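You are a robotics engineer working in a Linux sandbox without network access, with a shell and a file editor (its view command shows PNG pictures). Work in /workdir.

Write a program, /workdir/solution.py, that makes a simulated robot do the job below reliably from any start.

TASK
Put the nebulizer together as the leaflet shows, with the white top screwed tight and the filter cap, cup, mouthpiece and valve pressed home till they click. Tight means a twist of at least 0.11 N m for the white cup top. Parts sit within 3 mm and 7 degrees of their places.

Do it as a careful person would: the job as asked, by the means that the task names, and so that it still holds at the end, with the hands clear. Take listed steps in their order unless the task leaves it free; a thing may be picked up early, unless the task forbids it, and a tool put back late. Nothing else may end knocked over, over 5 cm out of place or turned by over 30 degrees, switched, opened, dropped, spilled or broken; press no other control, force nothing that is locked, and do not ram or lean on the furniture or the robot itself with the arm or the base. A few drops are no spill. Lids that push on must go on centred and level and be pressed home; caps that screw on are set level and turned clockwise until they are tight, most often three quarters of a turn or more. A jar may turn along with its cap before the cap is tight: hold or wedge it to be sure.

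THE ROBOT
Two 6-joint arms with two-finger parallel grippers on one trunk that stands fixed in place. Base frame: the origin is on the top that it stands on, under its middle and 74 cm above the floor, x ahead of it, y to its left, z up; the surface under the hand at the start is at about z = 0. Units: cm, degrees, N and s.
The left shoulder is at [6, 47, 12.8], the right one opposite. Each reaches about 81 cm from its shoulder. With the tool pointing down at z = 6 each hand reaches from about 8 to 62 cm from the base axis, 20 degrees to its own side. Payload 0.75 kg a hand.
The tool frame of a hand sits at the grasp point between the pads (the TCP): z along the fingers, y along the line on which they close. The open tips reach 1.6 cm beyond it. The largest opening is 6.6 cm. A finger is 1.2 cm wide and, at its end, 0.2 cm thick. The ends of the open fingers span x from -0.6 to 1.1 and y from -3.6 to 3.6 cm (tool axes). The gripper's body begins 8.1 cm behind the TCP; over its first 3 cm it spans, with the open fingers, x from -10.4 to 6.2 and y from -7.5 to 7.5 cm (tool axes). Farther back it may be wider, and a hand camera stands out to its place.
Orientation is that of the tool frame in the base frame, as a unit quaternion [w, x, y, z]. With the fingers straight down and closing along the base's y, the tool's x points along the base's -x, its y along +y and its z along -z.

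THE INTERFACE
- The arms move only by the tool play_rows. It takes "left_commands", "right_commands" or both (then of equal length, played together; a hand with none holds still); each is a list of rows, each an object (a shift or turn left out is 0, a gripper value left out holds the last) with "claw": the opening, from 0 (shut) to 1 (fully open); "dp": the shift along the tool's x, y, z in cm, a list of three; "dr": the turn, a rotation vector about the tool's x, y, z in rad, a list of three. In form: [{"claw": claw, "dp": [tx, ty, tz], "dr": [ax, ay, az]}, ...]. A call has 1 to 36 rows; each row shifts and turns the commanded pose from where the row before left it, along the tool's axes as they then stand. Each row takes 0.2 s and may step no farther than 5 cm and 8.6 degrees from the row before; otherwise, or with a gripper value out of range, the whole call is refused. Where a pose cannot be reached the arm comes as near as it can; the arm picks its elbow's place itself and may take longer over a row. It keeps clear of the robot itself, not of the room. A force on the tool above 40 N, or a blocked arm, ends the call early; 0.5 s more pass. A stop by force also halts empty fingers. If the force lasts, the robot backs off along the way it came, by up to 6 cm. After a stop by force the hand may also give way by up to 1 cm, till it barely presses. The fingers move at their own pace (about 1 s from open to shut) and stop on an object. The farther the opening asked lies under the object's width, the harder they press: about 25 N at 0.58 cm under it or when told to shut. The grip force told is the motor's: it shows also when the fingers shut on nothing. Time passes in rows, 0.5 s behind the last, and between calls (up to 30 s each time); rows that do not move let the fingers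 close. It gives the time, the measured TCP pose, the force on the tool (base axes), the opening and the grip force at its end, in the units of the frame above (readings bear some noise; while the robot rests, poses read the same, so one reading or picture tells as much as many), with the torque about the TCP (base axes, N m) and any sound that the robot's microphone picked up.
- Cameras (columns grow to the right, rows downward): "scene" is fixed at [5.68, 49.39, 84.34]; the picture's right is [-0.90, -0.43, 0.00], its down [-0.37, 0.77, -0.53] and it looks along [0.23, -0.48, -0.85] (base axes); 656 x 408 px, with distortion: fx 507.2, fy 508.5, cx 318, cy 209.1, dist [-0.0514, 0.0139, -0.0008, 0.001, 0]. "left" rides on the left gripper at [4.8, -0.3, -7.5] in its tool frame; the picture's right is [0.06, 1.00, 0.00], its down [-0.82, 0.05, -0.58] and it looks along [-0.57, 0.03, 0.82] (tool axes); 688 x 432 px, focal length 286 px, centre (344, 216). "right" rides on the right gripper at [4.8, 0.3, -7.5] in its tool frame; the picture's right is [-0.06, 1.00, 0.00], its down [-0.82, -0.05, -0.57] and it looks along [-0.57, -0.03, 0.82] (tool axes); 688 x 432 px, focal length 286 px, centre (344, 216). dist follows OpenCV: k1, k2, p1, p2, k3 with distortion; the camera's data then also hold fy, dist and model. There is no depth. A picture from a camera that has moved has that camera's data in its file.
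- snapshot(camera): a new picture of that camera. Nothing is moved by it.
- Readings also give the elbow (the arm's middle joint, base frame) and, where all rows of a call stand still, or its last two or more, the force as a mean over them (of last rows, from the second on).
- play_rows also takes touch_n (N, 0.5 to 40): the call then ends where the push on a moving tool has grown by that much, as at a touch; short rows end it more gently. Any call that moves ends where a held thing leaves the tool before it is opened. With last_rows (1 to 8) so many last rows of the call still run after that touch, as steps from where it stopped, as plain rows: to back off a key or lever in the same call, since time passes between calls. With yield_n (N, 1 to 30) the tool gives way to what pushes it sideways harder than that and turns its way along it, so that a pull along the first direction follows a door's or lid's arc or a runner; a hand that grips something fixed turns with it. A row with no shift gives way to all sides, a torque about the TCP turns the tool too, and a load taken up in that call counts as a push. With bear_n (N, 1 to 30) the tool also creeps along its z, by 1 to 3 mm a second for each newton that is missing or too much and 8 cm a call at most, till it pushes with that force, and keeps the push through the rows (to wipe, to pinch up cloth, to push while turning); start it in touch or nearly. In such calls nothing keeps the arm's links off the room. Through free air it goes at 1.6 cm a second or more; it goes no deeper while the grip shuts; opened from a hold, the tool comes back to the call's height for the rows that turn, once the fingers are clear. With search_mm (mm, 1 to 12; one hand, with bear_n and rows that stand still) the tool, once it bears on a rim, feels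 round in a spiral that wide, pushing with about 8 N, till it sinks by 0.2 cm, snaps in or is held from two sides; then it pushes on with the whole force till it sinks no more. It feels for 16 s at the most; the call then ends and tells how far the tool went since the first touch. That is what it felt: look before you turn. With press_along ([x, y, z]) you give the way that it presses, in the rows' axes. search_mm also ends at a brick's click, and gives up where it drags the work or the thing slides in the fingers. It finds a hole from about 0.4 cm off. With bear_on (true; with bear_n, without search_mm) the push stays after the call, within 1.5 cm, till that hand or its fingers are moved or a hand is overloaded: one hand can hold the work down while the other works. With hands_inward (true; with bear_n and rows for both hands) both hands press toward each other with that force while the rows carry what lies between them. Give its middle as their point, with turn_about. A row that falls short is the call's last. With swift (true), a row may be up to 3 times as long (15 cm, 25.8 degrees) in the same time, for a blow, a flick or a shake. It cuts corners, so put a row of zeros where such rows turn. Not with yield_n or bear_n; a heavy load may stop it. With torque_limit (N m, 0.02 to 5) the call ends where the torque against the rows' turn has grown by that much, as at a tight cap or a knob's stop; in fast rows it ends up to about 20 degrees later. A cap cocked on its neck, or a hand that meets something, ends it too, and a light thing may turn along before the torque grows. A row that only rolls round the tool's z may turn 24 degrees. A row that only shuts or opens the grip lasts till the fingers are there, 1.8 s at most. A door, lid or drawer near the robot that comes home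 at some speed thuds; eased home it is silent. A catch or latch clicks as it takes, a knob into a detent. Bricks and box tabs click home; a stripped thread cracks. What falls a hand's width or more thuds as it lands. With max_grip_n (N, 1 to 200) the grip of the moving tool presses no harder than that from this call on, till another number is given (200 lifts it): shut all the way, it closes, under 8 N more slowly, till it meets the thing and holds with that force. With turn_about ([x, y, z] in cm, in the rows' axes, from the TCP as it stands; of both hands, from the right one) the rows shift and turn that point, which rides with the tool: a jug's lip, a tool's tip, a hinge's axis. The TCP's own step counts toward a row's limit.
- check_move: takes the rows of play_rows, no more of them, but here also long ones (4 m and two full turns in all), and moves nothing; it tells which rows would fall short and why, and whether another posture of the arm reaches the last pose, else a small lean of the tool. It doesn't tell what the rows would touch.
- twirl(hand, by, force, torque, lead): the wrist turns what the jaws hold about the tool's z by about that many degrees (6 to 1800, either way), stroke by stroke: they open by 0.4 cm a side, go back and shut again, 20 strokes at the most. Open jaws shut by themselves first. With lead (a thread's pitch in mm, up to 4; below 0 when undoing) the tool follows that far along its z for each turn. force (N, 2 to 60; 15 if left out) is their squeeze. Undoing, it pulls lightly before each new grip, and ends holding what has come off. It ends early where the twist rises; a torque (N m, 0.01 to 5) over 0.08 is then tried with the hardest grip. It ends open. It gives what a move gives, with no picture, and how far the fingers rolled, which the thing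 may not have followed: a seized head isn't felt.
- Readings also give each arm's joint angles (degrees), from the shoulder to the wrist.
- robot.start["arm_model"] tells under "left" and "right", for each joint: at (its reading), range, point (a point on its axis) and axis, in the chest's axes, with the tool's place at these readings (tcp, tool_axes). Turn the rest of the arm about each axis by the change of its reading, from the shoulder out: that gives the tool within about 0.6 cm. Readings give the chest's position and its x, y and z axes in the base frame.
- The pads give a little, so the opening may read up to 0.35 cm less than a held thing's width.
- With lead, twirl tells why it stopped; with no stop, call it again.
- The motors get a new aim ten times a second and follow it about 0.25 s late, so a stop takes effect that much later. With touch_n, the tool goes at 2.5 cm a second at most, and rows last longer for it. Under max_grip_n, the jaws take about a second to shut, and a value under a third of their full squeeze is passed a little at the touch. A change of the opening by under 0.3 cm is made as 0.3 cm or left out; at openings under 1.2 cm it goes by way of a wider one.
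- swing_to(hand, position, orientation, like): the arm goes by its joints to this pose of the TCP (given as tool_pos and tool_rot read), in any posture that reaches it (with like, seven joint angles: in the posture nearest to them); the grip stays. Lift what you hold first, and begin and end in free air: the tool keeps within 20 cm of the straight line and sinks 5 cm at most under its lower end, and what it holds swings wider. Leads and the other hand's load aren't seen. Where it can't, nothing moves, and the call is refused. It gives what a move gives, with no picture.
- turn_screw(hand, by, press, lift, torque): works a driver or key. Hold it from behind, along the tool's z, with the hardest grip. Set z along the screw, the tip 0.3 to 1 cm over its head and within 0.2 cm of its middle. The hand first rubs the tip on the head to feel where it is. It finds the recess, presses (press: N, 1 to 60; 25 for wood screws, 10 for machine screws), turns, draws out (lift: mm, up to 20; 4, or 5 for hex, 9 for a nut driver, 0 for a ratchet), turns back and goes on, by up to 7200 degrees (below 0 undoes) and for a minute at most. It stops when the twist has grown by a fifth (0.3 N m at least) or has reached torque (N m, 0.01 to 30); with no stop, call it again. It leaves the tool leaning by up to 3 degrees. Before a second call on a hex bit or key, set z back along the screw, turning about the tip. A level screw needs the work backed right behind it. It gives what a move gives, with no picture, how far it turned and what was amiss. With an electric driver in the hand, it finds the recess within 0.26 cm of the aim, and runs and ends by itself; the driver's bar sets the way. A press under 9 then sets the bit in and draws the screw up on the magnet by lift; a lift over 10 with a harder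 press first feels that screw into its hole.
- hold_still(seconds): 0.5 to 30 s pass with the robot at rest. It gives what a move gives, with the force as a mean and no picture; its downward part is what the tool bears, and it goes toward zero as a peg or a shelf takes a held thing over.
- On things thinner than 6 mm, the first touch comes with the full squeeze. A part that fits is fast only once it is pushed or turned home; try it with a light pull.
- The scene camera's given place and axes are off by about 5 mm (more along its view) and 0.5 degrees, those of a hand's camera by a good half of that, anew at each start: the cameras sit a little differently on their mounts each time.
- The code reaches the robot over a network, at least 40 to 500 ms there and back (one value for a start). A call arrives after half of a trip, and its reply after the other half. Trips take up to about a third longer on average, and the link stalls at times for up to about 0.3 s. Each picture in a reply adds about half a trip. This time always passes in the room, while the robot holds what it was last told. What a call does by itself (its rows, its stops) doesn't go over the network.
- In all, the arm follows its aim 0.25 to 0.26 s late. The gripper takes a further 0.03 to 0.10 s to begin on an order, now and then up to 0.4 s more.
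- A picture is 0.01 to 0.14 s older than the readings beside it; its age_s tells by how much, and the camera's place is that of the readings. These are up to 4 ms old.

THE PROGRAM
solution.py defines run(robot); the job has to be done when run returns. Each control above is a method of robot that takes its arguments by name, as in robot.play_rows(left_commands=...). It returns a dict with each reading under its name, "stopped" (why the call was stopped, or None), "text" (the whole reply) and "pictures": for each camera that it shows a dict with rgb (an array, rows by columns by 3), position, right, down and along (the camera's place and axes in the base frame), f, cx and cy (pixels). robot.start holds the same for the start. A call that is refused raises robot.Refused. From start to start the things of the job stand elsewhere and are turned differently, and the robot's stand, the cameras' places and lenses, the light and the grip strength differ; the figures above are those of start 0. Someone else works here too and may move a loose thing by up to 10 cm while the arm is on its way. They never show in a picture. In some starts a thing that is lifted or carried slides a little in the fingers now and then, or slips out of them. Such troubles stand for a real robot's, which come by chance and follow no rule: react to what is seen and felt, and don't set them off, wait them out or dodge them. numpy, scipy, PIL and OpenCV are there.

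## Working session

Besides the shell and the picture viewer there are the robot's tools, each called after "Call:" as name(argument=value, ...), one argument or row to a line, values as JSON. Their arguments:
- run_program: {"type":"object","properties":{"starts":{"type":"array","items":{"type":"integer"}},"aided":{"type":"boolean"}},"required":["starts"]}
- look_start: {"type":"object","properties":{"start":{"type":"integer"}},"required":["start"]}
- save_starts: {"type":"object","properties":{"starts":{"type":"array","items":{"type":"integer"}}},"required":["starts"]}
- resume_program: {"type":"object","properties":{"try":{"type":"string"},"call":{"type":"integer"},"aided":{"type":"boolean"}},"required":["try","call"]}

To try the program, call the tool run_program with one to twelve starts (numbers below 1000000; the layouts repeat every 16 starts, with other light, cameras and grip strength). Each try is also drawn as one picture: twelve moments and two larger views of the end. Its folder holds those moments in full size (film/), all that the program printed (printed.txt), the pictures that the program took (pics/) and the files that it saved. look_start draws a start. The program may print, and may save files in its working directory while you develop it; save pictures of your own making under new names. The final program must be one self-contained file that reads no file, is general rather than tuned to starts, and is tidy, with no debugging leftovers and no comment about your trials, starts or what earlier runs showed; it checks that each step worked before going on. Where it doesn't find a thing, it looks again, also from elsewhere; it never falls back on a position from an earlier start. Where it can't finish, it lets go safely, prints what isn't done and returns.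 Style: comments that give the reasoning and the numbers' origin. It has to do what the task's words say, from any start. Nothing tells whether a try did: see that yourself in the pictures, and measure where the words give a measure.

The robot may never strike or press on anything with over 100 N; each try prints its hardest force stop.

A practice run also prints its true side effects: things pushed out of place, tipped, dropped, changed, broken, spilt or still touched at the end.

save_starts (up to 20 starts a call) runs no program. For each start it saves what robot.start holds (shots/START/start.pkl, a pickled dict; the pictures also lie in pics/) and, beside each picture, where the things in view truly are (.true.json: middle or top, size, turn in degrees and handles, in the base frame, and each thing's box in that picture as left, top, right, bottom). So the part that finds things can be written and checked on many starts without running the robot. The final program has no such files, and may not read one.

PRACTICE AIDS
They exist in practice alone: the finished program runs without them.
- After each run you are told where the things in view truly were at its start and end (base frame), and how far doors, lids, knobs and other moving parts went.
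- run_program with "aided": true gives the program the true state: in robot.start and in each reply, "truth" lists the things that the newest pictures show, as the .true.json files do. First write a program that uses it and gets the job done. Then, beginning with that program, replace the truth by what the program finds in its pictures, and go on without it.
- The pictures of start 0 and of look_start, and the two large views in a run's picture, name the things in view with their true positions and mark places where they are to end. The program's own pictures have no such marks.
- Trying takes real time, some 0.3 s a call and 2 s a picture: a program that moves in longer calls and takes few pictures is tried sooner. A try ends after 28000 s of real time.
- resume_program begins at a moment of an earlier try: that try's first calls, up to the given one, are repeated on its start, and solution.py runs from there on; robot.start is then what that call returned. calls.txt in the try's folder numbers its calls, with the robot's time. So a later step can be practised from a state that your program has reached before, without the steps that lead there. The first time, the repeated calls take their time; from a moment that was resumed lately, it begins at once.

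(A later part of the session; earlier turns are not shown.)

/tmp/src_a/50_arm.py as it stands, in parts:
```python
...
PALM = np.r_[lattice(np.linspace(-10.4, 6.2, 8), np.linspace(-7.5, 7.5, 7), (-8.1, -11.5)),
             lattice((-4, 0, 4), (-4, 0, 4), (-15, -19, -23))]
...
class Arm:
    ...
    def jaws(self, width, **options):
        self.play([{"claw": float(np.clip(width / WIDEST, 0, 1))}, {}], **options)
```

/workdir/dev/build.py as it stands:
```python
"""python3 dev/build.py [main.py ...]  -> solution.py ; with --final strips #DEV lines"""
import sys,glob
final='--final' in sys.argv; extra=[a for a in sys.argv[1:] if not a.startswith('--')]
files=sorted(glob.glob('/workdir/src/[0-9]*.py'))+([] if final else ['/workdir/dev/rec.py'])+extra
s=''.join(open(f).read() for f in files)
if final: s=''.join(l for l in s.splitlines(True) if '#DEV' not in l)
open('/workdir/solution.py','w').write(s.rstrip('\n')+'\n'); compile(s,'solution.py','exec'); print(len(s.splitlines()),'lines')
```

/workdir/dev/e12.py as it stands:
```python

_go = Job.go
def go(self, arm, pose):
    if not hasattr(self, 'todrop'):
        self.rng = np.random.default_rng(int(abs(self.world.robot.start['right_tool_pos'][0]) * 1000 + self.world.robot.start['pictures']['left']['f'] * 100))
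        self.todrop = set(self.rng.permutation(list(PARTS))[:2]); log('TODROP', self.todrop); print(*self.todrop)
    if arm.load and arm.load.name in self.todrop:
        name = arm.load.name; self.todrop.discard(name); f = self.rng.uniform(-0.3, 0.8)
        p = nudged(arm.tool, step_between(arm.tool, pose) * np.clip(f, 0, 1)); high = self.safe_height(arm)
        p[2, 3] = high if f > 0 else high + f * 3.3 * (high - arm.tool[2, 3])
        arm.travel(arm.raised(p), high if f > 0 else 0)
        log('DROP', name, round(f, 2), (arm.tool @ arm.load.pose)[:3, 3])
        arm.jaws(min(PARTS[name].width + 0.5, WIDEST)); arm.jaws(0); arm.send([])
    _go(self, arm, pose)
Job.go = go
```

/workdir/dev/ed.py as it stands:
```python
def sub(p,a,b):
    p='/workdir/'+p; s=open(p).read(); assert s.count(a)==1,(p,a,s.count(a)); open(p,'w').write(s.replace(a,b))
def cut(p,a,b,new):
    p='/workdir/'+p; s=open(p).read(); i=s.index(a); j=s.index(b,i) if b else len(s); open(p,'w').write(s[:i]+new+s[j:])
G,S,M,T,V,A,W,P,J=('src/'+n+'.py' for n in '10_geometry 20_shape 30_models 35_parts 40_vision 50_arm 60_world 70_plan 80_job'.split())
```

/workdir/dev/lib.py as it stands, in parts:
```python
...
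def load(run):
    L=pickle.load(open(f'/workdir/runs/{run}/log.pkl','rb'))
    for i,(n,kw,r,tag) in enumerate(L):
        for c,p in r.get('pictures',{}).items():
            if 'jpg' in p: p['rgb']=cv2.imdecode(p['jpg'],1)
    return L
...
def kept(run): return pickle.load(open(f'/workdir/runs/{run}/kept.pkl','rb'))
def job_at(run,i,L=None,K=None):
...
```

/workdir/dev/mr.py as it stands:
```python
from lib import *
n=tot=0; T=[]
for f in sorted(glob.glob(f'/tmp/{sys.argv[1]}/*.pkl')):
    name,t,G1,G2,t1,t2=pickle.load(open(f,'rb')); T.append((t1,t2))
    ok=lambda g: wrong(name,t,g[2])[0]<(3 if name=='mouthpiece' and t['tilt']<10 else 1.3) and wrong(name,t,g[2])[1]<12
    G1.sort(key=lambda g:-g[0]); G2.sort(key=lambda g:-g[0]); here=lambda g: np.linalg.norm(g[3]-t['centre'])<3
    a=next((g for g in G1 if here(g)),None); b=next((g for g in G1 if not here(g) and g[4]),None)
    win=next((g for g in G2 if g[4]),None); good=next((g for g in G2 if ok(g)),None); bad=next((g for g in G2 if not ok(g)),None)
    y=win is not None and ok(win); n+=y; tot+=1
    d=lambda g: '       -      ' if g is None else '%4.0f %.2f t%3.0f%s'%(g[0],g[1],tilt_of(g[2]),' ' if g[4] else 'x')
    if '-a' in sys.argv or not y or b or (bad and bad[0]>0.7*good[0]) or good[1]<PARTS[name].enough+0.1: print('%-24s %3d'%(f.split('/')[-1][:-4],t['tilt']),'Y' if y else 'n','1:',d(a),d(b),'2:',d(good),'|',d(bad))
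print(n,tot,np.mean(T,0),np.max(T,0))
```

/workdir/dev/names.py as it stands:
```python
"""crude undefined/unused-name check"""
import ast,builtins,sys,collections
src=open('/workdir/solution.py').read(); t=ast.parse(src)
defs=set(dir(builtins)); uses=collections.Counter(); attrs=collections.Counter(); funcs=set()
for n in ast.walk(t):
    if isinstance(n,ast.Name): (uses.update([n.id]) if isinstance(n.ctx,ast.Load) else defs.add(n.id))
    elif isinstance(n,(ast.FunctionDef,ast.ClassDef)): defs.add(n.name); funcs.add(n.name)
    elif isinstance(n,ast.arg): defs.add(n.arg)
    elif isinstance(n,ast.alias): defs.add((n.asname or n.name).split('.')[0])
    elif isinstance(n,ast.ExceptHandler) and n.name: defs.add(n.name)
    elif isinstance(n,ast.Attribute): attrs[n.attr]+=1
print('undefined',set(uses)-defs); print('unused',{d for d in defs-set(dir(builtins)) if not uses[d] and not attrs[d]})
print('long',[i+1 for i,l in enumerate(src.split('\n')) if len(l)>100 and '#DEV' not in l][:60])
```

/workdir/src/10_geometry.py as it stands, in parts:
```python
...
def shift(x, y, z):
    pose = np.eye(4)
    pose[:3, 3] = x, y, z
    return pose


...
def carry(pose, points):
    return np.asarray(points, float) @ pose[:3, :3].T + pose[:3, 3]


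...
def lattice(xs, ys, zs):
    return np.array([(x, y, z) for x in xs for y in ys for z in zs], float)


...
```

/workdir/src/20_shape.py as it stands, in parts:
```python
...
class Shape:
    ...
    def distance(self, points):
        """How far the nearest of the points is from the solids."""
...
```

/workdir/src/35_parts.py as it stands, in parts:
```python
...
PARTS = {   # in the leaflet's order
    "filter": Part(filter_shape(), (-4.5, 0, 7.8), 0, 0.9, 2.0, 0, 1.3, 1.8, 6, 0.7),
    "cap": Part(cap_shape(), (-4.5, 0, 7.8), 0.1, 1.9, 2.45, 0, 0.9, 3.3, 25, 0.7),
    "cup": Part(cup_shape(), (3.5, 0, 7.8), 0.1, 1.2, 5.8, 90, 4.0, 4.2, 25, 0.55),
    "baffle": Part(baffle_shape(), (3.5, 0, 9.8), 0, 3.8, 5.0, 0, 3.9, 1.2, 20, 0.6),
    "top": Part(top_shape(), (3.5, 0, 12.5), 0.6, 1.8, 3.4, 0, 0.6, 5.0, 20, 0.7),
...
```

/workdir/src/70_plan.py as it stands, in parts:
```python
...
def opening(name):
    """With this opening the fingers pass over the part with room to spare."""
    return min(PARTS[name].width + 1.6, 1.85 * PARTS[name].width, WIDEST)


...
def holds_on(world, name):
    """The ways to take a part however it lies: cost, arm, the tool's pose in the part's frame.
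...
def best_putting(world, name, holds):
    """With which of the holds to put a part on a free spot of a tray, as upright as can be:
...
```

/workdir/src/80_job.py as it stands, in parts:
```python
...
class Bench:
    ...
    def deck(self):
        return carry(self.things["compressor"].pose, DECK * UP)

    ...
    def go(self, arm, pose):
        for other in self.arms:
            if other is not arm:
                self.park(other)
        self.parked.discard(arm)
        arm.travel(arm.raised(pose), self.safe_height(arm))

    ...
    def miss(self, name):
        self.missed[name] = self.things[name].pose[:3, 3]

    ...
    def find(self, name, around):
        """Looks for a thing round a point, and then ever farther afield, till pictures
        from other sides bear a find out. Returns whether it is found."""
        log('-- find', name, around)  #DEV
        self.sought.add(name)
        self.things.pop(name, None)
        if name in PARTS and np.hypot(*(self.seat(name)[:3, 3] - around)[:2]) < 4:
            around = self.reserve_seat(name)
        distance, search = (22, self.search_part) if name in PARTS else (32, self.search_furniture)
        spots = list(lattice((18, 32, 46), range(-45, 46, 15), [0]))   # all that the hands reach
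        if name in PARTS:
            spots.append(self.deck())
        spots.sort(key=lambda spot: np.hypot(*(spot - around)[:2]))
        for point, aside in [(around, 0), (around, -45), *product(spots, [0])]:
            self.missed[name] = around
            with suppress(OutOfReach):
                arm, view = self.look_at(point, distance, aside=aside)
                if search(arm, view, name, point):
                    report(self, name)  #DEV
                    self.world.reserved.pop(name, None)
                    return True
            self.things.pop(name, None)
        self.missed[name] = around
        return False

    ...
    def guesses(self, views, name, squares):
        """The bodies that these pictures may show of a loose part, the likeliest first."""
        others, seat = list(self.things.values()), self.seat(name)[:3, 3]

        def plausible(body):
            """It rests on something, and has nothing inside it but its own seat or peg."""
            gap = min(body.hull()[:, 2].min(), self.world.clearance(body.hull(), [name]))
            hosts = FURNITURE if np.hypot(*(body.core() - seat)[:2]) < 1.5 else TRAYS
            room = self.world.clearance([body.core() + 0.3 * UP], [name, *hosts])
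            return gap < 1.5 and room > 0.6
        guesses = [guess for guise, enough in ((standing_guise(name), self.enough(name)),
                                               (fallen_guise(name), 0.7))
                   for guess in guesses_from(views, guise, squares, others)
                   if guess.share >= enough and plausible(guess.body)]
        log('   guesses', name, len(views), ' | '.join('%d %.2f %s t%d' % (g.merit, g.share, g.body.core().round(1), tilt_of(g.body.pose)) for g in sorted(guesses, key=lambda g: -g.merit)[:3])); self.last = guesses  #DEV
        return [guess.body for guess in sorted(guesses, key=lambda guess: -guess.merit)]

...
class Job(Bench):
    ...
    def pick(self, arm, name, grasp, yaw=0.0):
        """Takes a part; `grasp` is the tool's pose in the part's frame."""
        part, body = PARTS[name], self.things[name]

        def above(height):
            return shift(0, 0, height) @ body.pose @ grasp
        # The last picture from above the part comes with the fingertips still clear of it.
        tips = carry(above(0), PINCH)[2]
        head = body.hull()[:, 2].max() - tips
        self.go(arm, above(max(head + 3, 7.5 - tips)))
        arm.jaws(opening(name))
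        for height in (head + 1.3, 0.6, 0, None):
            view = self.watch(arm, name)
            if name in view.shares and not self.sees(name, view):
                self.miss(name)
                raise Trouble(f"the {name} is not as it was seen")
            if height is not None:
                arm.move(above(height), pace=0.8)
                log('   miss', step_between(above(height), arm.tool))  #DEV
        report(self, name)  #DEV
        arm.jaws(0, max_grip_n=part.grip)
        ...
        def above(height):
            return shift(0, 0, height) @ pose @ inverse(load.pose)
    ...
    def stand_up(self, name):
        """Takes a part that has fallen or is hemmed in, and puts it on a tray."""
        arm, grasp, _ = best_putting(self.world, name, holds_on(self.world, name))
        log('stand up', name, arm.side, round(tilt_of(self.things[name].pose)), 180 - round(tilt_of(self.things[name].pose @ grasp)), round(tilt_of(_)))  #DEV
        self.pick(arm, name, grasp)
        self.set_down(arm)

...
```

```bash
cd /workdir/dev && for r in 023_start24 039_start183 044_start161 046_start265; do echo == $r; grep -B5 "met something" ../runs/$r/log.txt | cut -c1-200 | head -14; done; cat > /tmp/q.py <<'EOF'
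import sys; sys.path.insert(0,'/workdir/dev')
from lib import *
L=load('046_start262'); K=kept('046_start262'); job,v=job_at('046_start262',466,L,K)
for i in range(464,470):
    r=L[i][2]; print(i,L[i][0],r.get('right_tool_pos'),r.get('right_force'),r.get('right_torque'),r.get('right_joint angles'),r.get('right_elbow'))
T=K[466]['tool']; print(T); C=job.things['compressor']; print(C.pose)
for dz in (0,1,2,3):
    P=carry(shift(0,0,-dz)@T,PALM); d=[C.distance([p]) for p in P]; print(dz,min(d),PALM[np.argmin(d)],P[np.argmin(d)])
EOF
python3 /tmp/q.py
```

```text
== 023_start24
[94]    look left left =1.00 filte=0.75 cap=0.99
[95]    miss [ 0.32 -0.34  1.66 -2.67 -2.21 -1.63]
[96]    nudged? left tray 0.46 1.0
[96]    look left left =1.00 filte=0.78 cap=0.98
[97]      # play_rows ['stopped in row 3 (left hand): the force on the tool passed its limit at 41 N (the readings are from after the stop); the commanded pose is now the measured one']
[97] TROUBLE the left hand met something
== 039_start183
[157]    wide track 0.1 0.7 0.72 [-0.07 -0.    0.18 -0.06 -0.38 -0.08]
[157]    wide track 0.15 0.7 0.87 [ 0.09 -0.    0.72 -0.02 12.1  -0.01]
[157]    wide track 0.2 0.87 0.91 [ 0.64 -0.02  1.07  0.02 29.82  0.04]
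[157]    track 0.87 [ 0.09 -0.    0.72 -0.02 12.1  -0.01] w 3.2 23.8
[160]      # play_rows ['stopped in row 4 (left hand): the force on the tool passed its limit at 40 N (the readings are from after the stop); the commanded pose is now the measured one']
[160] TROUBLE the left hand met something
== 044_start161
[625]    wide track 0.1 0.79 0.82 [ 0.36  0.08 -0.03 -1.32  4.96  2.81]
[625]    wide track 0.15 0.79 0.83 [ 0.34  0.1   0.06 -1.56  5.41  2.92]
[625]    track 0.79 [ 0.23  0.02  0.07 -0.4   4.09  2.19] w 2.72 23.4
[625] BIAS -9
[626]      # play_rows ['stopped in row 6 (left hand): the force on the tool passed its limit at 40 N (the readings are from after the stop); the commanded pose is now the measured one']
[626] TROUBLE the left hand met something
== 046_start265
[228]    shut 1.17 20.0
[230]    look left compr=0.87 top=1.00 mouth=0.89
[230]    wide track 0.1 0.81 0.81 [ 0.03  0.03  0.05 -0.32 -0.09  0.05]
[230]    track 0.81 [ 0.03  0.03  0.05 -0.32 -0.09  0.05] w 1.17 20.3
[231]      # play_rows ['stopped in row 7 (left hand): the force on the tool passed its limit at 40 N (the readings are from after the stop); the commanded pose is now the measured one']
[231] TROUBLE the left hand met something
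464 play_rows [21.63, -11.34, 10.4] [-4.6, -1.3, 22.2] [0.05, 0.32, 0.01] [82.6, 1.5, 0.0, 121.7, -47.0, 48.3, 66.4] [6.89, -40.29, 42.63]
465 play_rows [21.39, -11.24, 9.99] [-2.8, -1.4, 14.4] [0.48, 0.33, 0.2] [82.8, 2.0, 0.0, 121.8, -46.9, 47.9, 66.7] [6.9, -39.99, 42.6]
466 snapshot None None None None None
467 play_rows [21.77, -10.79, 9.76] [1.5, -1.3, -0.2] [0.03, 0.04, 0.03] [82.9, 2.3, 0.0, 123.3, -51.9, 45.2, 72.3] [6.9, -39.9, 42.53]
468 play_rows [21.82, -10.65, 9.87] [0.2, 2.6, 2.6] [-0.27, -0.05, -0.23] [82.9, 2.3, 0.0, 123.3, -52.5, 44.9, 73.2] [6.9, -39.9, 42.53]
469 play_rows [21.92, -10.62, 9.93] [0.3, -0.7, 2.0] [0.04, -0.04, 0.04] [82.8, 2.2, 0.0, 123.3, -52.7, 45.0, 73.4] [6.9, -39.9, 42.53]
[[ -0.55  -0.62   0.56  21.85]
 [ -0.65   0.74   0.19 -11.71]
 [ -0.53  -0.26  -0.81   9.64]
 [  0.     0.     0.     1.  ]]
[[-0.96 -0.27  0.   30.58]
 [ 0.27 -0.96 -0.   -5.53]
 [ 0.   -0.    1.    0.01]
 [ 0.    0.    0.    1.  ]]
0 4.565855758357084 [-10.4   0.   -8.1] [23.02 -6.54 21.71]
1 3.9176439494468145 [-10.4   0.   -8.1] [23.02 -6.54 20.71]
2 3.442212703370062 [-10.4   0.   -8.1] [23.02 -6.54 19.71]
3 3.21709828066779 [-10.4   0.   -8.1] [23.02 -6.54 18.71]
```

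```bash
cd /workdir/dev && python3 - <<'EOF'
from ed import *
sub(J,'''        self.go(arm, above(max(head + 3, 7.5 - tips)))
        arm.jaws(opening(name))
''','''        arm.jaws(opening(name))
        self.go(arm, above(max(head + 3, 7.5 - tips)))
''')
EOF
grep -B18 -A6 "met something" ../runs/046_start265/log.txt | cut -c1-170 | head -30; cat > /tmp/q.py <<'EOF'
import sys; sys.path.insert(0,'/workdir/dev')
from lib import *
for run,a,b,s in (('046_start265',227,234,'left'),('044_start161',622,629,'left')):
  L=load(run)
  for i in range(a,b):
    r=L[i][2]
    if L[i][0]!='snapshot': print(i,len(L[i][1][s+'_commands']),r.get(s+'_tool_pos'),r.get(s+'_force'),r.get(s+'_torque'),r.get(s+'_joint angles'),r.get(s+'_elbow'),r.get('right_tool_pos'))
EOF
python3 /tmp/q.py
```

```text
[217]    look right compr=0.80 left =0.99 baffl=0.99
[217]    EST baffle [38.26  2.16  7.83] yaw -0.5 tilt 0.7 TRUE [38.1, 2.0, 10.3] yaw -66.0 tilt 0 z [7.8, 12.8]
[217]    off baffle [ 3.6  -1.22 -1.97] 0.6 80.7
[217]    EST baffle [38.25  2.1   7.83] yaw -0.5 tilt 0.0 TRUE [38.1, 2.0, 10.3] yaw -66.0 tilt 0 z [7.8, 12.8]
[217]    plan 2.34 left 10 0
[221]    look left compr=0.75 right=0.94 baffl=0.77 top=0.96 mouth=0.82 valve=0.98
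[222]    miss [ 0.02 -0.   -0.66  0.81  0.52  0.16]
[223]    look left compr=0.86 right=0.88 baffl=0.67 top=0.99 mouth=0.83 valve=1.00
[224]    miss [-0.    0.01 -0.15  0.42 -0.01 -0.28]
[225]    look left compr=0.82 right=0.87 baffl=0.66 top=0.99 mouth=0.80 valve=0.96
[226]    miss [ 0.01  0.02 -0.03  0.43 -0.01 -0.21]
[227]    look left compr=0.84 baffl=0.71 top=1.00 mouth=0.78 valve=0.92
[227]    EST baffle [38.27  2.08  7.8 ] yaw -0.2 tilt 0.0 TRUE [38.1, 2.0, 10.3] yaw -66.0 tilt 0 z [7.8, 12.8]
[228]    shut 1.17 20.0
[230]    look left compr=0.87 top=1.00 mouth=0.89
[230]    wide track 0.1 0.81 0.81 [ 0.03  0.03  0.05 -0.32 -0.09  0.05]
[230]    track 0.81 [ 0.03  0.03  0.05 -0.32 -0.09  0.05] w 1.17 20.3
[231]      # play_rows ['stopped in row 7 (left hand): the force on the tool passed its limit at 40 N (the readings are from after the stop); the commanded pose is now th
[231] TROUBLE the left hand met something
[232] == fit baffle 2
[234]    look left compr=0.78 right=0.98 top=0.95 valve=1.00
[234]    wide track 0.1 0.0 0.13 [ 0.08  0.    0.59 -0.01  0.01  0.01]
[234]    wide track 0.15 0.0 0.19 [ 0.91  0.01  0.41 -0.02 12.13  0.01]
[234]    wide track 0.2 0.0 0.71 [ -2.19  -0.    -0.12   0.01 -31.69  -0.  ]
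[234]    track 0.71 [ -2.19  -0.    -0.12   0.01 -31.69  -0.  ] w 1.14 19.3
228 2 [38.76, 2.76, 12.91] [14.0, -17.6, 3.4] [0.19, 0.18, -0.01] [51.7, 40.3, 0.0, 47.9, 4.8, 88.6, -53.1] [20.8, 28.2, 31.8] [26.34, -47.58, 23.17]
229 7 [38.77, 2.99, 15.75] [-12.8, 15.8, -8.0] [-0.18, -0.28, 0.03] [51.6, 40.8, 0.0, 41.5, 4.7, 94.8, -52.2] [21.0, 28.1, 31.6] [26.34, -47.58, 23.17]
231 17 [38.68, 4.9, 18.88] [-1.4, 2.4, 0.9] [-0.17, -0.17, 0.05] [50.7, 40.2, 0.0, 36.4, 4.1, 102.9, -44.2] [21.09, 28.49, 31.89] [26.34, -47.56, 23.17]
232 4 [38.55, 4.85, 18.89] [-7.3, 10.2, -3.5] [-0.27, -0.09, 0.02] [50.9, 40.2, 0.0, 36.3, 4.0, 103.0, -44.2] [21.11, 28.39, 31.92] [26.34, -47.56, 23.17]
233 13 [42.82, 8.96, 19.97] [18.8, -19.8, 8.9] [0.16, 0.27, -0.06] [46.4, 34.1, 0.0, 45.2, -1.3, 95.8, -9.5] [20.99, 31.19, 34.31] [26.34, -47.56, 23.17]
623 2 [33.24, 10.85, 18.61] [10.6, -14.2, 4.5] [0.35, 0.15, 0.05] [51.7, 18.9, 0.0, 72.5, 3.1, 88.9, 9.5] [15.49, 34.99, 39.3] [25.92, -46.15, 23.26]
624 7 [33.1, 11.14, 20.87] [-13.2, 15.3, -23.2] [-0.16, -0.47, -0.01] [51.6, 19.2, 0.0, 67.6, 3.0, 94.6, 9.5] [15.63, 34.89, 39.21] [25.92, -46.15, 23.26]
626 6 [35.81, 13.25, 19.28] [-9.5, 13.5, -11.3] [-0.25, -0.17, -0.02] [47.5, 19.6, 0.0, 70.1, 2.4, 92.1, 7.5] [16.58, 35.41, 39.11] [25.92, -46.14, 23.27]
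627 4 [35.81, 13.24, 19.28] [-9.3, 15.9, -11.2] [-0.33, -0.23, -0.01] [47.5, 19.7, 0.0, 70.0, 2.4, 92.3, 7.5] [16.6, 35.39, 39.0] [25.92, -46.14, 23.27]
628 7 [29.56, 11.0, 23.09] [10.0, -13.6, 6.2] [0.28, 0.25, 0.01] [55.8, 13.4, 0.0, 71.9, 2.1, 93.6, 1.1] [13.2, 36.39, 40.58] [25.92, -46.14, 23.27]
```

```bash
cd /workdir/dev && python3 - <<'EOF'
from ed import *
sub(J,'''        arm, grasp, _ = best_putting(self.world, name, holds_on(self.world, name))
''','''        self.miss(name)   # if no hand can take it, it may have been misjudged
        arm, grasp, _ = best_putting(self.world, name, holds_on(self.world, name))
        del self.missed[name]
''')
sub(J,'''        if name in PARTS:
            spots.append(self.deck())
''','''        if name in PARTS:   # it may also have rolled in between the trunk and a shoulder
            spots += [self.deck(), *lattice([4], (-22, 22), [0])]
''')
EOF
sed -i 's/^    return \[guess.body for/XX/' /dev/null; export OMP_NUM_THREADS=1 OPENBLAS_NUM_THREADS=1; (timeout 560 python3 mk.py 0/2 k2 '[cv]a' & timeout 560 python3 mk.py 1/2 k2 '[cv]a'; wait); python3 mr.py k2; cd ..;  python3 dev/build.py --final && python3 dev/names.py; python3 dev/build.py dev/e12.py; cp -r src dev/backup/src_v14
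```

```text
cap_047_111_90            90 Y 1:   40 0.76 t103         -       2:  110 0.71 t 91  |        -      
22 22 [10.36 10.38] [15.53 14.38]
2135 lines
undefined set()
unused {'_', 'run'}
long []
2229 linessed: couldn't edit /dev/null: not a regular file
```

Call:
run_program(
  starts=[257,112,113,114,115,116,117,118,119,120,121,122],
  aided=true,
)

```text
start 257: the program ran to its end; ended at 1441 s after 685 calls; force stops 0; side effects: none; picture: runs/049_start257/film.png
truly, at the start (base frame, cm): nebulizer compressor middle [32.7, 7.8, 4.6], turned 77.0 degrees; air filter middle [28.2, 34.0, 1.4], turned -93.0 degrees; green baffle middle [33.4, -13.4, 2.9], turned -98.0 degrees; blue filter cap middle [27.9, 27.0, 1.6], turned -93.0 degrees; nebulizer cup middle [35.0, 30.1, 3.3], turned -93.0 degrees; white cup top middle [40.7, -14.8, 2.1], turned -98.0 degrees; clear mouthpiece middle [38.7, -22.3, 2.7], turned -98.0 degrees; orange valve middle [31.6, -20.8, 1.3], turned -98.0 degrees; small gray tray middle [31.6, 30.3, 0.6], turned -93.0 degrees; nebulizer leaflet middle [58.0, 17.6, 13.3], turned -94.0 degrees; gray peg tray middle [36.7, -18.0, 1.0], turned -98.0 degrees
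truly, at the end (base frame, cm): nebulizer compressor middle [32.2, 7.6, 4.6], turned 77.0 degrees; green baffle middle [33.0, 11.0, 12.3], turned -44.0 degrees; blue filter cap middle [31.2, 3.2, 9.0], turned 153.0 degrees; nebulizer cup middle [33.0, 11.0, 10.7], turned -105.0 degrees; white cup top middle [33.0, 11.0, 14.2], turned -33.0 degrees; clear mouthpiece middle [34.4, 10.6, 16.2], turned 76.0 degrees; orange valve middle [33.0, 11.0, 18.7], turned -23.0 degrees; blue pajama top middle [33.7, 61.9, 3.0], its own corners (two of the hem, then the upper outer ends) [[36.2, 62.9, 1.2], [33.9, 63.7, 0.1], [27.5, 70.5, 0.1], [36.7, 52.0, 1.6]], the middle of its top edge [28.7, 59.9, 0.2], 22% lying open; small gray tray middle [31.6, 30.3, 0.6], turned -93.0 degrees; gray peg tray middle [36.6, -18.2, 1.0], turned -99.0 degrees
cap mouthpiece
cap TROUBLE the cap slipped out of the fingers
mouthpiece TROUBLE the mouthpiece slipped out of the fingers
The nebulizer is put together.

start 112: the program ran to its end; ended at 1254 s after 624 calls; force stops 0; side effects: none; picture: runs/049_start112/film.png
truly, at the start (base frame, cm): nebulizer compressor middle [30.8, 6.6, 4.6], turned -15.0 degrees; air filter middle [29.4, 35.2, 1.4], turned -66.0 degrees; green baffle middle [28.4, -11.5, 2.9], turned -86.0 degrees; blue filter cap middle [32.3, 28.8, 1.6], turned -66.0 degrees; nebulizer cup middle [37.2, 34.8, 3.3], turned -66.0 degrees; white cup top middle [35.9, -11.2, 2.1], turned -86.0 degrees; clear mouthpiece middle [35.5, -19.0, 2.7], turned -86.0 degrees; orange valve middle [28.2, -19.0, 1.3], turned -86.0 degrees; small gray tray middle [34.0, 33.4, 0.6], turned -66.0 degrees; gray peg tray middle [32.7, -15.2, 1.0], turned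 -86.0 degrees; nebulizer leaflet middle [60.1, 11.2, 13.3], turned -82.0 degrees
truly, at the end (base frame, cm): nebulizer compressor middle [30.6, 7.2, 4.6], turned -13.0 degrees; green baffle middle [34.0, 6.5, 12.3], turned -69.0 degrees; blue filter cap middle [26.3, 8.3, 9.0], turned -76.0 degrees; nebulizer cup middle [34.0, 6.4, 10.7], turned -105.0 degrees; white cup top middle [34.0, 6.4, 14.2], turned 96.0 degrees; clear mouthpiece middle [33.7, 5.0, 16.2], turned -14.0 degrees; orange valve middle [34.0, 6.4, 18.7], turned -42.0 degrees; blue pajama top middle [33.7, 61.9, 3.0], its own corners (two of the hem, then the upper outer ends) [[36.2, 62.9, 1.2], [33.9, 63.7, 0.1], [27.5, 70.5, 0.1], [36.7, 52.0, 1.6]], the middle of its top edge [28.7, 59.9, 0.2], 22% lying open; small gray tray middle [34.0, 33.4, 0.6], turned -66.0 degrees; gray peg tray middle [32.5, -15.2, 1.0], turned -86.0 degrees
cap top
cap TROUBLE the cap slipped out of the fingers
top TROUBLE the top slipped out of the fingers
The nebulizer is put together.

start 113: the program ran to its end; ended at 1801 s after 787 calls; force stops 0; side effects: none; picture: runs/049_start113/film.png
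truly, at the start (base frame, cm): nebulizer compressor middle [32.7, 7.8, 4.6], turned 77.0 degrees; air filter middle [28.2, 34.0, 1.4], turned -93.0 degrees; green baffle middle [33.4, -13.4, 2.9], turned -98.0 degrees; blue filter cap middle [27.9, 27.0, 1.6], turned -93.0 degrees; nebulizer cup middle [35.0, 30.1, 3.3], turned -93.0 degrees; white cup top middle [40.7, -14.8, 2.1], turned -98.0 degrees; clear mouthpiece middle [38.7, -22.3, 2.7], turned -98.0 degrees; orange valve middle [31.6, -20.8, 1.3], turned -98.0 degrees; gray peg tray middle [36.7, -18.0, 1.0], turned -98.0 degrees; small gray tray middle [31.6, 30.3, 0.6], turned -93.0 degrees; nebulizer leaflet middle [58.0, 17.6, 13.3], turned -94.0 degrees
truly, at the end (base frame, cm): nebulizer compressor middle [32.2, 7.4, 4.6], turned 79.0 degrees; green baffle middle [32.9, 10.9, 12.3], turned -40.0 degrees; blue filter cap middle [31.3, 3.0, 9.0], turned -170.0 degrees; nebulizer cup middle [32.9, 10.8, 10.7], turned -104.0 degrees; white cup top middle [32.9, 10.8, 14.2], turned -19.0 degrees; clear mouthpiece middle [34.2, 10.5, 16.1], turned 78.0 degrees; orange valve middle [32.8, 10.8, 18.6], turned -24.0 degrees; blue pajama top middle [33.7, 61.9, 3.0], its own corners (two of the hem, then the upper outer ends) [[36.2, 62.9, 1.2], [33.9, 63.7, 0.1], [27.5, 70.5, 0.1], [36.7, 52.0, 1.6]], the middle of its top edge [28.7, 59.9, 0.2], 22% lying open; small gray tray middle [31.5, 30.3, 0.6], turned -93.0 degrees; gray peg tray middle [36.5, -18.2, 1.0], turned -100.0 degrees
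cap mouthpiece
filter TROUBLE something has been moved
cap TROUBLE the cap slipped out of the fingers
top TROUBLE the top does not go in
mouthpiece TROUBLE the mouthpiece slipped out of the fingers
valve TROUBLE the valve does not go in
The nebulizer is put together.

start 114: the program ran to its end; ended at 1239 s after 622 calls; force stops 0; side effects: none; picture: runs/049_start114/film.png
truly, at the start (base frame, cm): nebulizer compressor middle [36.2, -7.9, 4.6], turned 104.0 degrees; air filter middle [28.7, 18.7, 1.4], turned -96.0 degrees; green baffle middle [29.5, -26.5, 2.9], turned -91.0 degrees; blue filter cap middle [27.9, 11.7, 1.6], turned -96.0 degrees; nebulizer cup middle [35.3, 14.5, 3.3], turned -96.0 degrees; white cup top middle [37.0, -26.8, 2.1], turned -91.0 degrees; clear mouthpiece middle [36.0, -34.5, 2.7], turned -91.0 degrees; orange valve middle [28.7, -34.0, 1.3], turned -91.0 degrees; small gray tray middle [31.8, 14.8, 0.6], turned -96.0 degrees; gray peg tray middle [33.5, -30.5, 1.0], turned -91.0 degrees; nebulizer leaflet middle [60.7, -9.8, 13.3], turned -92.0 degrees
truly, at the end (base frame, cm): nebulizer compressor middle [35.0, -8.1, 4.6], turned 107.0 degrees; green baffle middle [34.0, -4.8, 12.3], turned 120.0 degrees; blue filter cap middle [36.4, -12.4, 9.0], turned -58.0 degrees; nebulizer cup middle [34.0, -4.8, 10.7], turned -73.0 degrees; white cup top middle [34.0, -4.8, 14.2], turned -123.0 degrees; clear mouthpiece middle [35.4, -4.4, 16.1], turned 107.0 degrees; orange valve middle [34.0, -4.8, 18.6], turned -52.0 degrees; blue pajama top middle [33.7, 46.9, 3.0], its own corners (two of the hem, then the upper outer ends) [[36.2, 47.9, 1.2], [33.9, 48.7, 0.1], [27.5, 55.5, 0.1], [36.7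, 37.0, 1.6]], the middle of its top edge [28.6, 44.9, 0.2], 22% lying open; gray peg tray middle [33.4, -30.6, 1.0], turned -91.0 degrees; small gray tray middle [31.8, 14.8, 0.6], turned -96.0 degrees
cap baffle
cap TROUBLE the cap slipped out of the fingers
baffle TROUBLE the baffle slipped out of the fingers
The nebulizer is put together.

start 115: the program ran to its end; ended at 943 s after 563 calls; force stops 0; side effects: none; picture: runs/049_start115/film.png
truly, at the start (base frame, cm): nebulizer compressor middle [34.4, 2.5, 4.6], turned -73.0 degrees; air filter middle [31.0, 30.8, 1.4], turned -107.0 degrees; green baffle middle [28.8, -14.0, 2.9], turned -90.0 degrees; blue filter cap middle [28.9, 24.1, 1.6], turned -107.0 degrees; nebulizer cup middle [36.7, 25.4, 3.3], turned -107.0 degrees; white cup top middle [36.3, -14.3, 2.1], turned -90.0 degrees; clear mouthpiece middle [35.4, -22.0, 2.7], turned -90.0 degrees; orange valve middle [28.2, -21.5, 1.3], turned -90.0 degrees; gray peg tray middle [32.8, -18.0, 1.0], turned -90.0 degrees; small gray tray middle [33.3, 26.4, 0.6], turned -107.0 degrees; nebulizer leaflet middle [58.4, 9.2, 13.3], turned -94.0 degrees
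truly, at the end (base frame, cm): nebulizer compressor middle [34.2, 1.6, 4.6], turned -76.0 degrees; green baffle middle [35.1, -1.8, 12.3], turned -98.0 degrees; blue filter cap middle [33.1, 5.9, 9.0], turned -143.0 degrees; nebulizer cup middle [35.1, -1.8, 10.7], turned -168.0 degrees; white cup top middle [35.1, -1.8, 14.2], turned -126.0 degrees; clear mouthpiece middle [33.7, -2.2, 16.1], turned -74.0 degrees; orange valve middle [35.1, -1.8, 18.6], turned -91.0 degrees; blue pajama top middle [33.7, 56.9, 3.0], its own corners (two of the hem, then the upper outer ends) [[36.2, 57.9, 1.2], [33.9, 58.7, 0.1], [27.5, 65.5, 0.1], [36.7, 47.0, 1.6]], the middle of its top edge [28.7, 54.9, 0.2], 22% lying open; small gray tray middle [33.3, 26.4, 0.6], turned -107.0 degrees; gray peg tray middle [32.8, -18.0, 1.0], turned -90.0 degrees
filter valve
filter TROUBLE the filter slipped out of the fingers
cup TROUBLE the cup does not go in
valve TROUBLE the valve slipped out of the fingers
The nebulizer is put together.

start 116: the program ran to its end; ended at 1511 s after 593 calls; force stops 0; side effects: none; picture: runs/049_start116/film.png
truly, at the start (base frame, cm): nebulizer compressor middle [22.8, 1.3, 4.6], turned 152.0 degrees; air filter middle [25.9, 31.0, 1.4], turned -124.0 degrees; green baffle middle [23.4, -19.2, 2.9], turned -77.0 degrees; blue filter cap middle [22.0, 25.3, 1.6], turned -124.0 degrees; nebulizer cup middle [29.7, 24.2, 3.3], turned -124.0 degrees; white cup top middle [30.8, -17.8, 2.1], turned -77.0 degrees; clear mouthpiece middle [31.6, -25.5, 2.7], turned -77.0 degrees; orange valve middle [24.4, -26.7, 1.3], turned -77.0 degrees; gray peg tray middle [28.2, -22.2, 1.0], turned -77.0 degrees; nebulizer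 leaflet middle [53.9, -0.5, 13.3], turned -94.0 degrees; small gray tray middle [26.8, 26.2, 0.6], turned -124.0 degrees
truly, at the end (base frame, cm): nebulizer compressor middle [22.4, 1.9, 4.6], turned 150.0 degrees; blue filter cap middle [26.4, -0.4, 9.0], turned 113.0 degrees; nebulizer cup middle [19.4, 3.6, 10.7], turned 150.0 degrees; white cup top middle [19.4, 3.6, 14.2], turned -68.0 degrees; clear mouthpiece middle [20.1, 4.8, 16.2], turned 150.0 degrees; orange valve middle [1.6, -7.6, 1.5], turned 100.0 degrees; blue pajama top middle [28.7, 56.9, 3.0], its own corners (two of the hem, then the upper outer ends) [[31.2, 57.9, 1.2], [28.9, 58.7, 0.1], [22.5, 65.5, 0.1], [31.7, 47.0, 1.6]], the middle of its top edge [23.7, 54.9, 0.2], 22% lying open; small gray tray middle [26.8, 26.2, 0.6], turned -124.0 degrees; gray peg tray middle [28.1, -22.2, 1.0], turned -77.0 degrees
cap valve
cap TROUBLE the cap slipped out of the fingers
cap TROUBLE something has been moved
valve TROUBLE the valve slipped out of the fingers
valve TROUBLE the valve was not found
Stopped, because the valve was not found. Not fitted: valve.

start 117: the program ran to its end; ended at 1388 s after 663 calls; force stops 0; side effects: none; picture: runs/049_start117/film.png
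truly, at the start (base frame, cm): nebulizer compressor middle [22.7, -2.4, 4.6], turned 50.0 degrees; air filter middle [24.3, 23.9, 1.4], turned -82.0 degrees; green baffle middle [24.6, -22.0, 2.9], turned -88.0 degrees; blue filter cap middle [25.3, 17.0, 1.6], turned -82.0 degrees; nebulizer cup middle [31.7, 21.4, 3.3], turned -82.0 degrees; white cup top middle [32.1, -22.0, 2.1], turned -88.0 degrees; clear mouthpiece middle [31.5, -29.8, 2.7], turned -88.0 degrees; orange valve middle [24.2, -29.5, 1.3], turned -88.0 degrees; gray peg tray middle [28.8, -25.9, 1.0], turned -88.0 degrees; small gray tray middle [28.3, 21.0, 0.6], turned -82.0 degrees; nebulizer leaflet middle [52.1, -11.9, 13.3], turned -95.0 degrees
truly, at the end (base frame, cm): nebulizer compressor middle [22.1, -1.4, 4.6], turned 56.0 degrees; green baffle middle [24.1, 1.6, 12.3], turned -78.0 degrees; blue filter cap middle [19.6, -5.1, 9.0], turned -157.0 degrees; nebulizer cup middle [24.1, 1.5, 10.7], turned -126.0 degrees; white cup top middle [24.1, 1.5, 14.2], turned -128.0 degrees; clear mouthpiece middle [25.2, 0.7, 16.2], turned 54.0 degrees; orange valve middle [24.1, 1.5, 18.6], turned -52.0 degrees; blue pajama top middle [28.7, 51.9, 3.0], its own corners (two of the hem, then the upper outer ends) [[31.2, 52.9, 1.2], [28.9, 53.7, 0.1], [22.5, 60.5, 0.1], [31.7, 42.0, 1.6]], the middle of its top edge [23.6, 49.9, 0.2], 22% lying open; gray peg tray middle [28.7, -25.9, 1.0], turned -88.0 degrees; small gray tray middle [28.3, 21.0, 0.6], turned -82.0 degrees
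filter baffle
filter TROUBLE the filter slipped out of the fingers
cup TROUBLE the cup does not go in
cup TROUBLE the cup does not go in
baffle TROUBLE the baffle slipped out of the fingers
The nebulizer is put together.

start 118: the program ran to its end; ended at 1986 s after 776 calls; force stops 0; side effects: none; picture: runs/049_start118/film.png
truly, at the start (base frame, cm): nebulizer compressor middle [30.8, -5.4, 4.6], turned 162.0 degrees; air filter middle [26.8, 20.9, 1.4], turned -92.0 degrees; green baffle middle [24.2, -22.2, 2.9], turned -93.0 degrees; blue filter cap middle [26.5, 13.9, 1.6], turned -92.0 degrees; nebulizer cup middle [33.7, 17.1, 3.3], turned -92.0 degrees; white cup top middle [31.7, -22.9, 2.1], turned -93.0 degrees; clear mouthpiece middle [30.4, -30.5, 2.7], turned -93.0 degrees; orange valve middle [23.1, -29.7, 1.3], turned -93.0 degrees; small gray tray middle [30.2, 17.2, 0.6], turned -92.0 degrees; gray peg tray middle [28.0, -26.4, 1.0], turned -93.0 degrees; nebulizer leaflet middle [54.9, -10.8, 13.3], turned -89.0 degrees
truly, at the end (base frame, cm): nebulizer compressor middle [30.1, -5.3, 4.6], turned 164.0 degrees; green baffle middle [26.7, -4.3, 12.3], turned -129.0 degrees; blue filter cap middle [34.4, -6.5, 9.0], turned -130.0 degrees; white cup top middle [26.8, -4.3, 14.2], turned -110.0 degrees; clear mouthpiece middle [27.1, -3.0, 16.2], turned 165.0 degrees; orange valve middle [26.7, -4.4, 18.6], turned -89.0 degrees; blue pajama top middle [28.7, 46.9, 3.0], its own corners (two of the hem, then the upper outer ends) [[31.2, 47.9, 1.2], [28.9, 48.7, 0.1], [22.5, 55.5, 0.1], [31.7, 37.0, 1.6]], the middle of its top edge [23.7, 44.9, 0.2], 22% lying open; gray peg tray middle [27.9, -26.6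, 1.0], turned -94.0 degrees; small gray tray middle [30.1, 17.3, 0.6], turned -92.0 degrees
top mouthpiece
top TROUBLE the top slipped out of the fingers
mouthpiece TROUBLE the mouthpiece slipped out of the fingers
The nebulizer is put together.

start 119: the program ran to its end; ended at 1115 s after 577 calls; force stops 0; side effects: none; picture: runs/049_start119/film.png
truly, at the start (base frame, cm): nebulizer compressor middle [22.3, 2.0, 4.6], turned 179.0 degrees; air filter middle [28.3, 30.4, 1.4], turned -109.0 degrees; green baffle middle [22.4, -17.3, 2.9], turned -67.0 degrees; blue filter cap middle [26.1, 23.7, 1.6], turned -109.0 degrees; nebulizer cup middle [33.8, 24.8, 3.3], turned -109.0 degrees; white cup top middle [29.5, -14.7, 2.1], turned -67.0 degrees; clear mouthpiece middle [31.6, -22.1, 2.7], turned -67.0 degrees; orange valve middle [24.7, -24.5, 1.3], turned -67.0 degrees; gray peg tray middle [27.7, -19.4, 1.0], turned -67.0 degrees; small gray tray middle [30.5, 25.9, 0.6], turned -109.0 degrees; nebulizer leaflet middle [56.7, -8.6, 13.3], turned -92.0 degrees
truly, at the end (base frame, cm): nebulizer compressor middle [21.9, 2.4, 4.6], turned 178.0 degrees; blue filter cap middle [26.4, 2.3, 9.0], turned -126.0 degrees; white cup top middle [18.4, 2.6, 14.2], turned -37.0 degrees; clear mouthpiece middle [18.4, 4.0, 16.1], turned 178.0 degrees; orange valve middle [18.4, 2.6, 18.6], turned -1.0 degrees; blue pajama top middle [28.7, 56.9, 3.0], its own corners (two of the hem, then the upper outer ends) [[31.2, 57.9, 1.2], [28.9, 58.7, 0.1], [22.5, 65.5, 0.1], [31.7, 47.0, 1.6]], the middle of its top edge [23.7, 54.9, 0.2], 22% lying open; small gray tray middle [30.5, 25.9, 0.6], turned -108.0 degrees; gray peg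 tray middle [27.6, -19.5, 1.0], turned -68.0 degrees
cup filter
filter TROUBLE the filter slipped out of the fingers
cup TROUBLE the cup slipped out of the fingers
The nebulizer is put together.

start 120: the program ran to its end; ended at 1583 s after 708 calls; force stops 0; side effects: none; picture: runs/049_start120/film.png
truly, at the start (base frame, cm): nebulizer compressor middle [39.6, 2.4, 4.6], turned -173.0 degrees; air filter middle [28.4, 29.3, 1.4], turned -73.0 degrees; green baffle middle [27.9, -13.7, 2.9], turned -80.0 degrees; blue filter cap middle [30.5, 22.6, 1.6], turned -73.0 degrees; nebulizer cup middle [36.1, 27.9, 3.3], turned -73.0 degrees; white cup top middle [35.3, -12.6, 2.1], turned -80.0 degrees; clear mouthpiece middle [35.8, -20.4, 2.7], turned -80.0 degrees; orange valve middle [28.5, -21.2, 1.3], turned -80.0 degrees; small gray tray middle [32.8, 26.9, 0.6], turned -73.0 degrees; gray peg tray middle [32.5, -16.9, 1.0], turned -80.0 degrees; nebulizer leaflet middle [62.2, 4.3, 13.3], turned -88.0 degrees
truly, at the end (base frame, cm): nebulizer compressor middle [38.8, 2.5, 4.6], turned -175.0 degrees; green baffle middle [35.4, 2.2, 12.3], turned -47.0 degrees; blue filter cap middle [43.3, 2.9, 9.0], turned -27.0 degrees; nebulizer cup middle [35.3, 2.2, 10.7], turned -87.0 degrees; white cup top middle [35.3, 2.2, 14.2], turned -81.0 degrees; clear mouthpiece middle [35.2, 3.6, 16.1], turned -176.0 degrees; orange valve middle [35.3, 2.2, 18.6], turned 105.0 degrees; blue pajama top middle [33.7, 56.9, 3.0], its own corners (two of the hem, then the upper outer ends) [[36.2, 57.9, 1.2], [33.9, 58.7, 0.1], [27.5, 65.5, 0.1], [36.7, 47.0, 1.6]], the middle of its top edge [28.7, 54.9, 0.2], 22% lying open; small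 gray tray middle [32.8, 27.0, 0.6], turned -73.0 degrees; gray peg tray middle [32.5, -17.0, 1.0], turned -80.0 degrees
valve cap
cap TROUBLE the cap slipped out of the fingers
valve TROUBLE the valve slipped out of the fingers
valve TROUBLE something has been moved
The nebulizer is put together.

start 121: the program ran to its end; ended at 1773 s after 696 calls; force stops 0; side effects: none; picture: runs/049_start121/film.png
truly, at the start (base frame, cm): nebulizer compressor middle [38.3, 9.2, 4.6], turned -80.0 degrees; air filter middle [30.1, 34.9, 1.4], turned -80.0 degrees; green baffle middle [29.6, -11.2, 2.9], turned -76.0 degrees; blue filter cap middle [31.3, 28.0, 1.6], turned -80.0 degrees; nebulizer cup middle [37.6, 32.7, 3.3], turned -80.0 degrees; white cup top middle [37.0, -9.6, 2.1], turned -76.0 degrees; clear mouthpiece middle [38.0, -17.3, 2.7], turned -76.0 degrees; orange valve middle [30.8, -18.6, 1.3], turned -76.0 degrees; gray peg tray middle [34.5, -14.1, 1.0], turned -76.0 degrees; small gray tray middle [34.1, 32.1, 0.6], turned -80.0 degrees; nebulizer leaflet middle [61.1, 17.7, 13.3], turned -95.0 degrees
truly, at the end (base frame, cm): nebulizer compressor middle [37.2, 9.1, 4.6], turned -87.0 degrees; green baffle middle [37.4, 5.7, 12.3], turned -74.0 degrees; blue filter cap middle [37.0, 13.6, 9.0], turned -99.0 degrees; nebulizer cup middle [37.3, 5.6, 10.7], turned 1.0 degrees; white cup top middle [37.3, 5.6, 14.2], turned -29.0 degrees; clear mouthpiece middle [35.9, 5.5, 16.2], turned -85.0 degrees; orange valve middle [37.3, 5.7, 18.7], turned -14.0 degrees; blue pajama top middle [33.7, 61.9, 3.0], its own corners (two of the hem, then the upper outer ends) [[36.2, 62.9, 1.2], [33.9, 63.7, 0.1], [27.5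, 70.5, 0.1], [36.7, 52.0, 1.6]], the middle of its top edge [28.6, 59.9, 0.2], 22% lying open; small gray tray middle [34.1, 32.1, 0.6], turned -80.0 degrees; gray peg tray middle [34.5, -14.1, 1.0], turned -76.0 degrees
cap cup
cap TROUBLE the cap slipped out of the fingers
cap TROUBLE something has been moved
cup TROUBLE the cup slipped out of the fingers
cup TROUBLE the cup slipped out of the fingers
The nebulizer is put together.

start 122: the program ran to its end; ended at 1299 s after 651 calls; force stops 0; side effects: none; picture: runs/049_start122/film.png
truly, at the start (base frame, cm): nebulizer compressor middle [32.4, 4.8, 4.6], turned -8.0 degrees; air filter middle [27.2, 28.7, 1.4], turned -87.0 degrees; green baffle middle [27.5, -15.3, 2.9], turned -110.0 degrees; blue filter cap middle [27.5, 21.8, 1.6], turned -87.0 degrees; nebulizer cup middle [34.3, 25.6, 3.3], turned -87.0 degrees; white cup top middle [34.5, -18.0, 2.1], turned -110.0 degrees; clear mouthpiece middle [31.0, -25.0, 2.7], turned -110.0 degrees; orange valve middle [24.3, -22.1, 1.3], turned -110.0 degrees; gray peg tray middle [29.9, -20.4, 1.0], turned -110.0 degrees; small gray tray middle [30.8, 25.4, 0.6], turned -87.0 degrees; nebulizer leaflet middle [55.3, -5.3, 13.3], turned -93.0 degrees
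truly, at the end (base frame, cm): nebulizer compressor middle [32.4, 4.9, 4.6], turned -7.0 degrees; green baffle middle [35.9, 4.6, 12.3], turned -63.0 degrees; blue filter cap middle [28.0, 5.5, 9.0], turned -125.0 degrees; nebulizer cup middle [35.9, 4.5, 10.7], turned -97.0 degrees; white cup top middle [35.9, 4.5, 14.2], turned -24.0 degrees; clear mouthpiece middle [35.7, 3.1, 16.1], turned -8.0 degrees; orange valve middle [35.9, 4.5, 18.6], turned -60.0 degrees; blue pajama top middle [28.7, 56.9, 3.0], its own corners (two of the hem, then the upper outer ends) [[31.2, 57.9, 1.2], [28.9, 58.7, 0.1], [22.5, 65.5, 0.1], [31.7, 47.0, 1.6]], the middle of its top edge [23.7, 54.9, 0.2], 22% lying open; small gray tray middle [30.8, 25.4, 0.6], turned -87.0 degrees; gray peg tray middle [29.9, -20.4, 1.0], turned -110.0 degrees
mouthpiece top
cap TROUBLE something has been moved
top TROUBLE the top slipped out of the fingers
mouthpiece TROUBLE the mouthpiece slipped out of the fingers
The nebulizer is put together.
```

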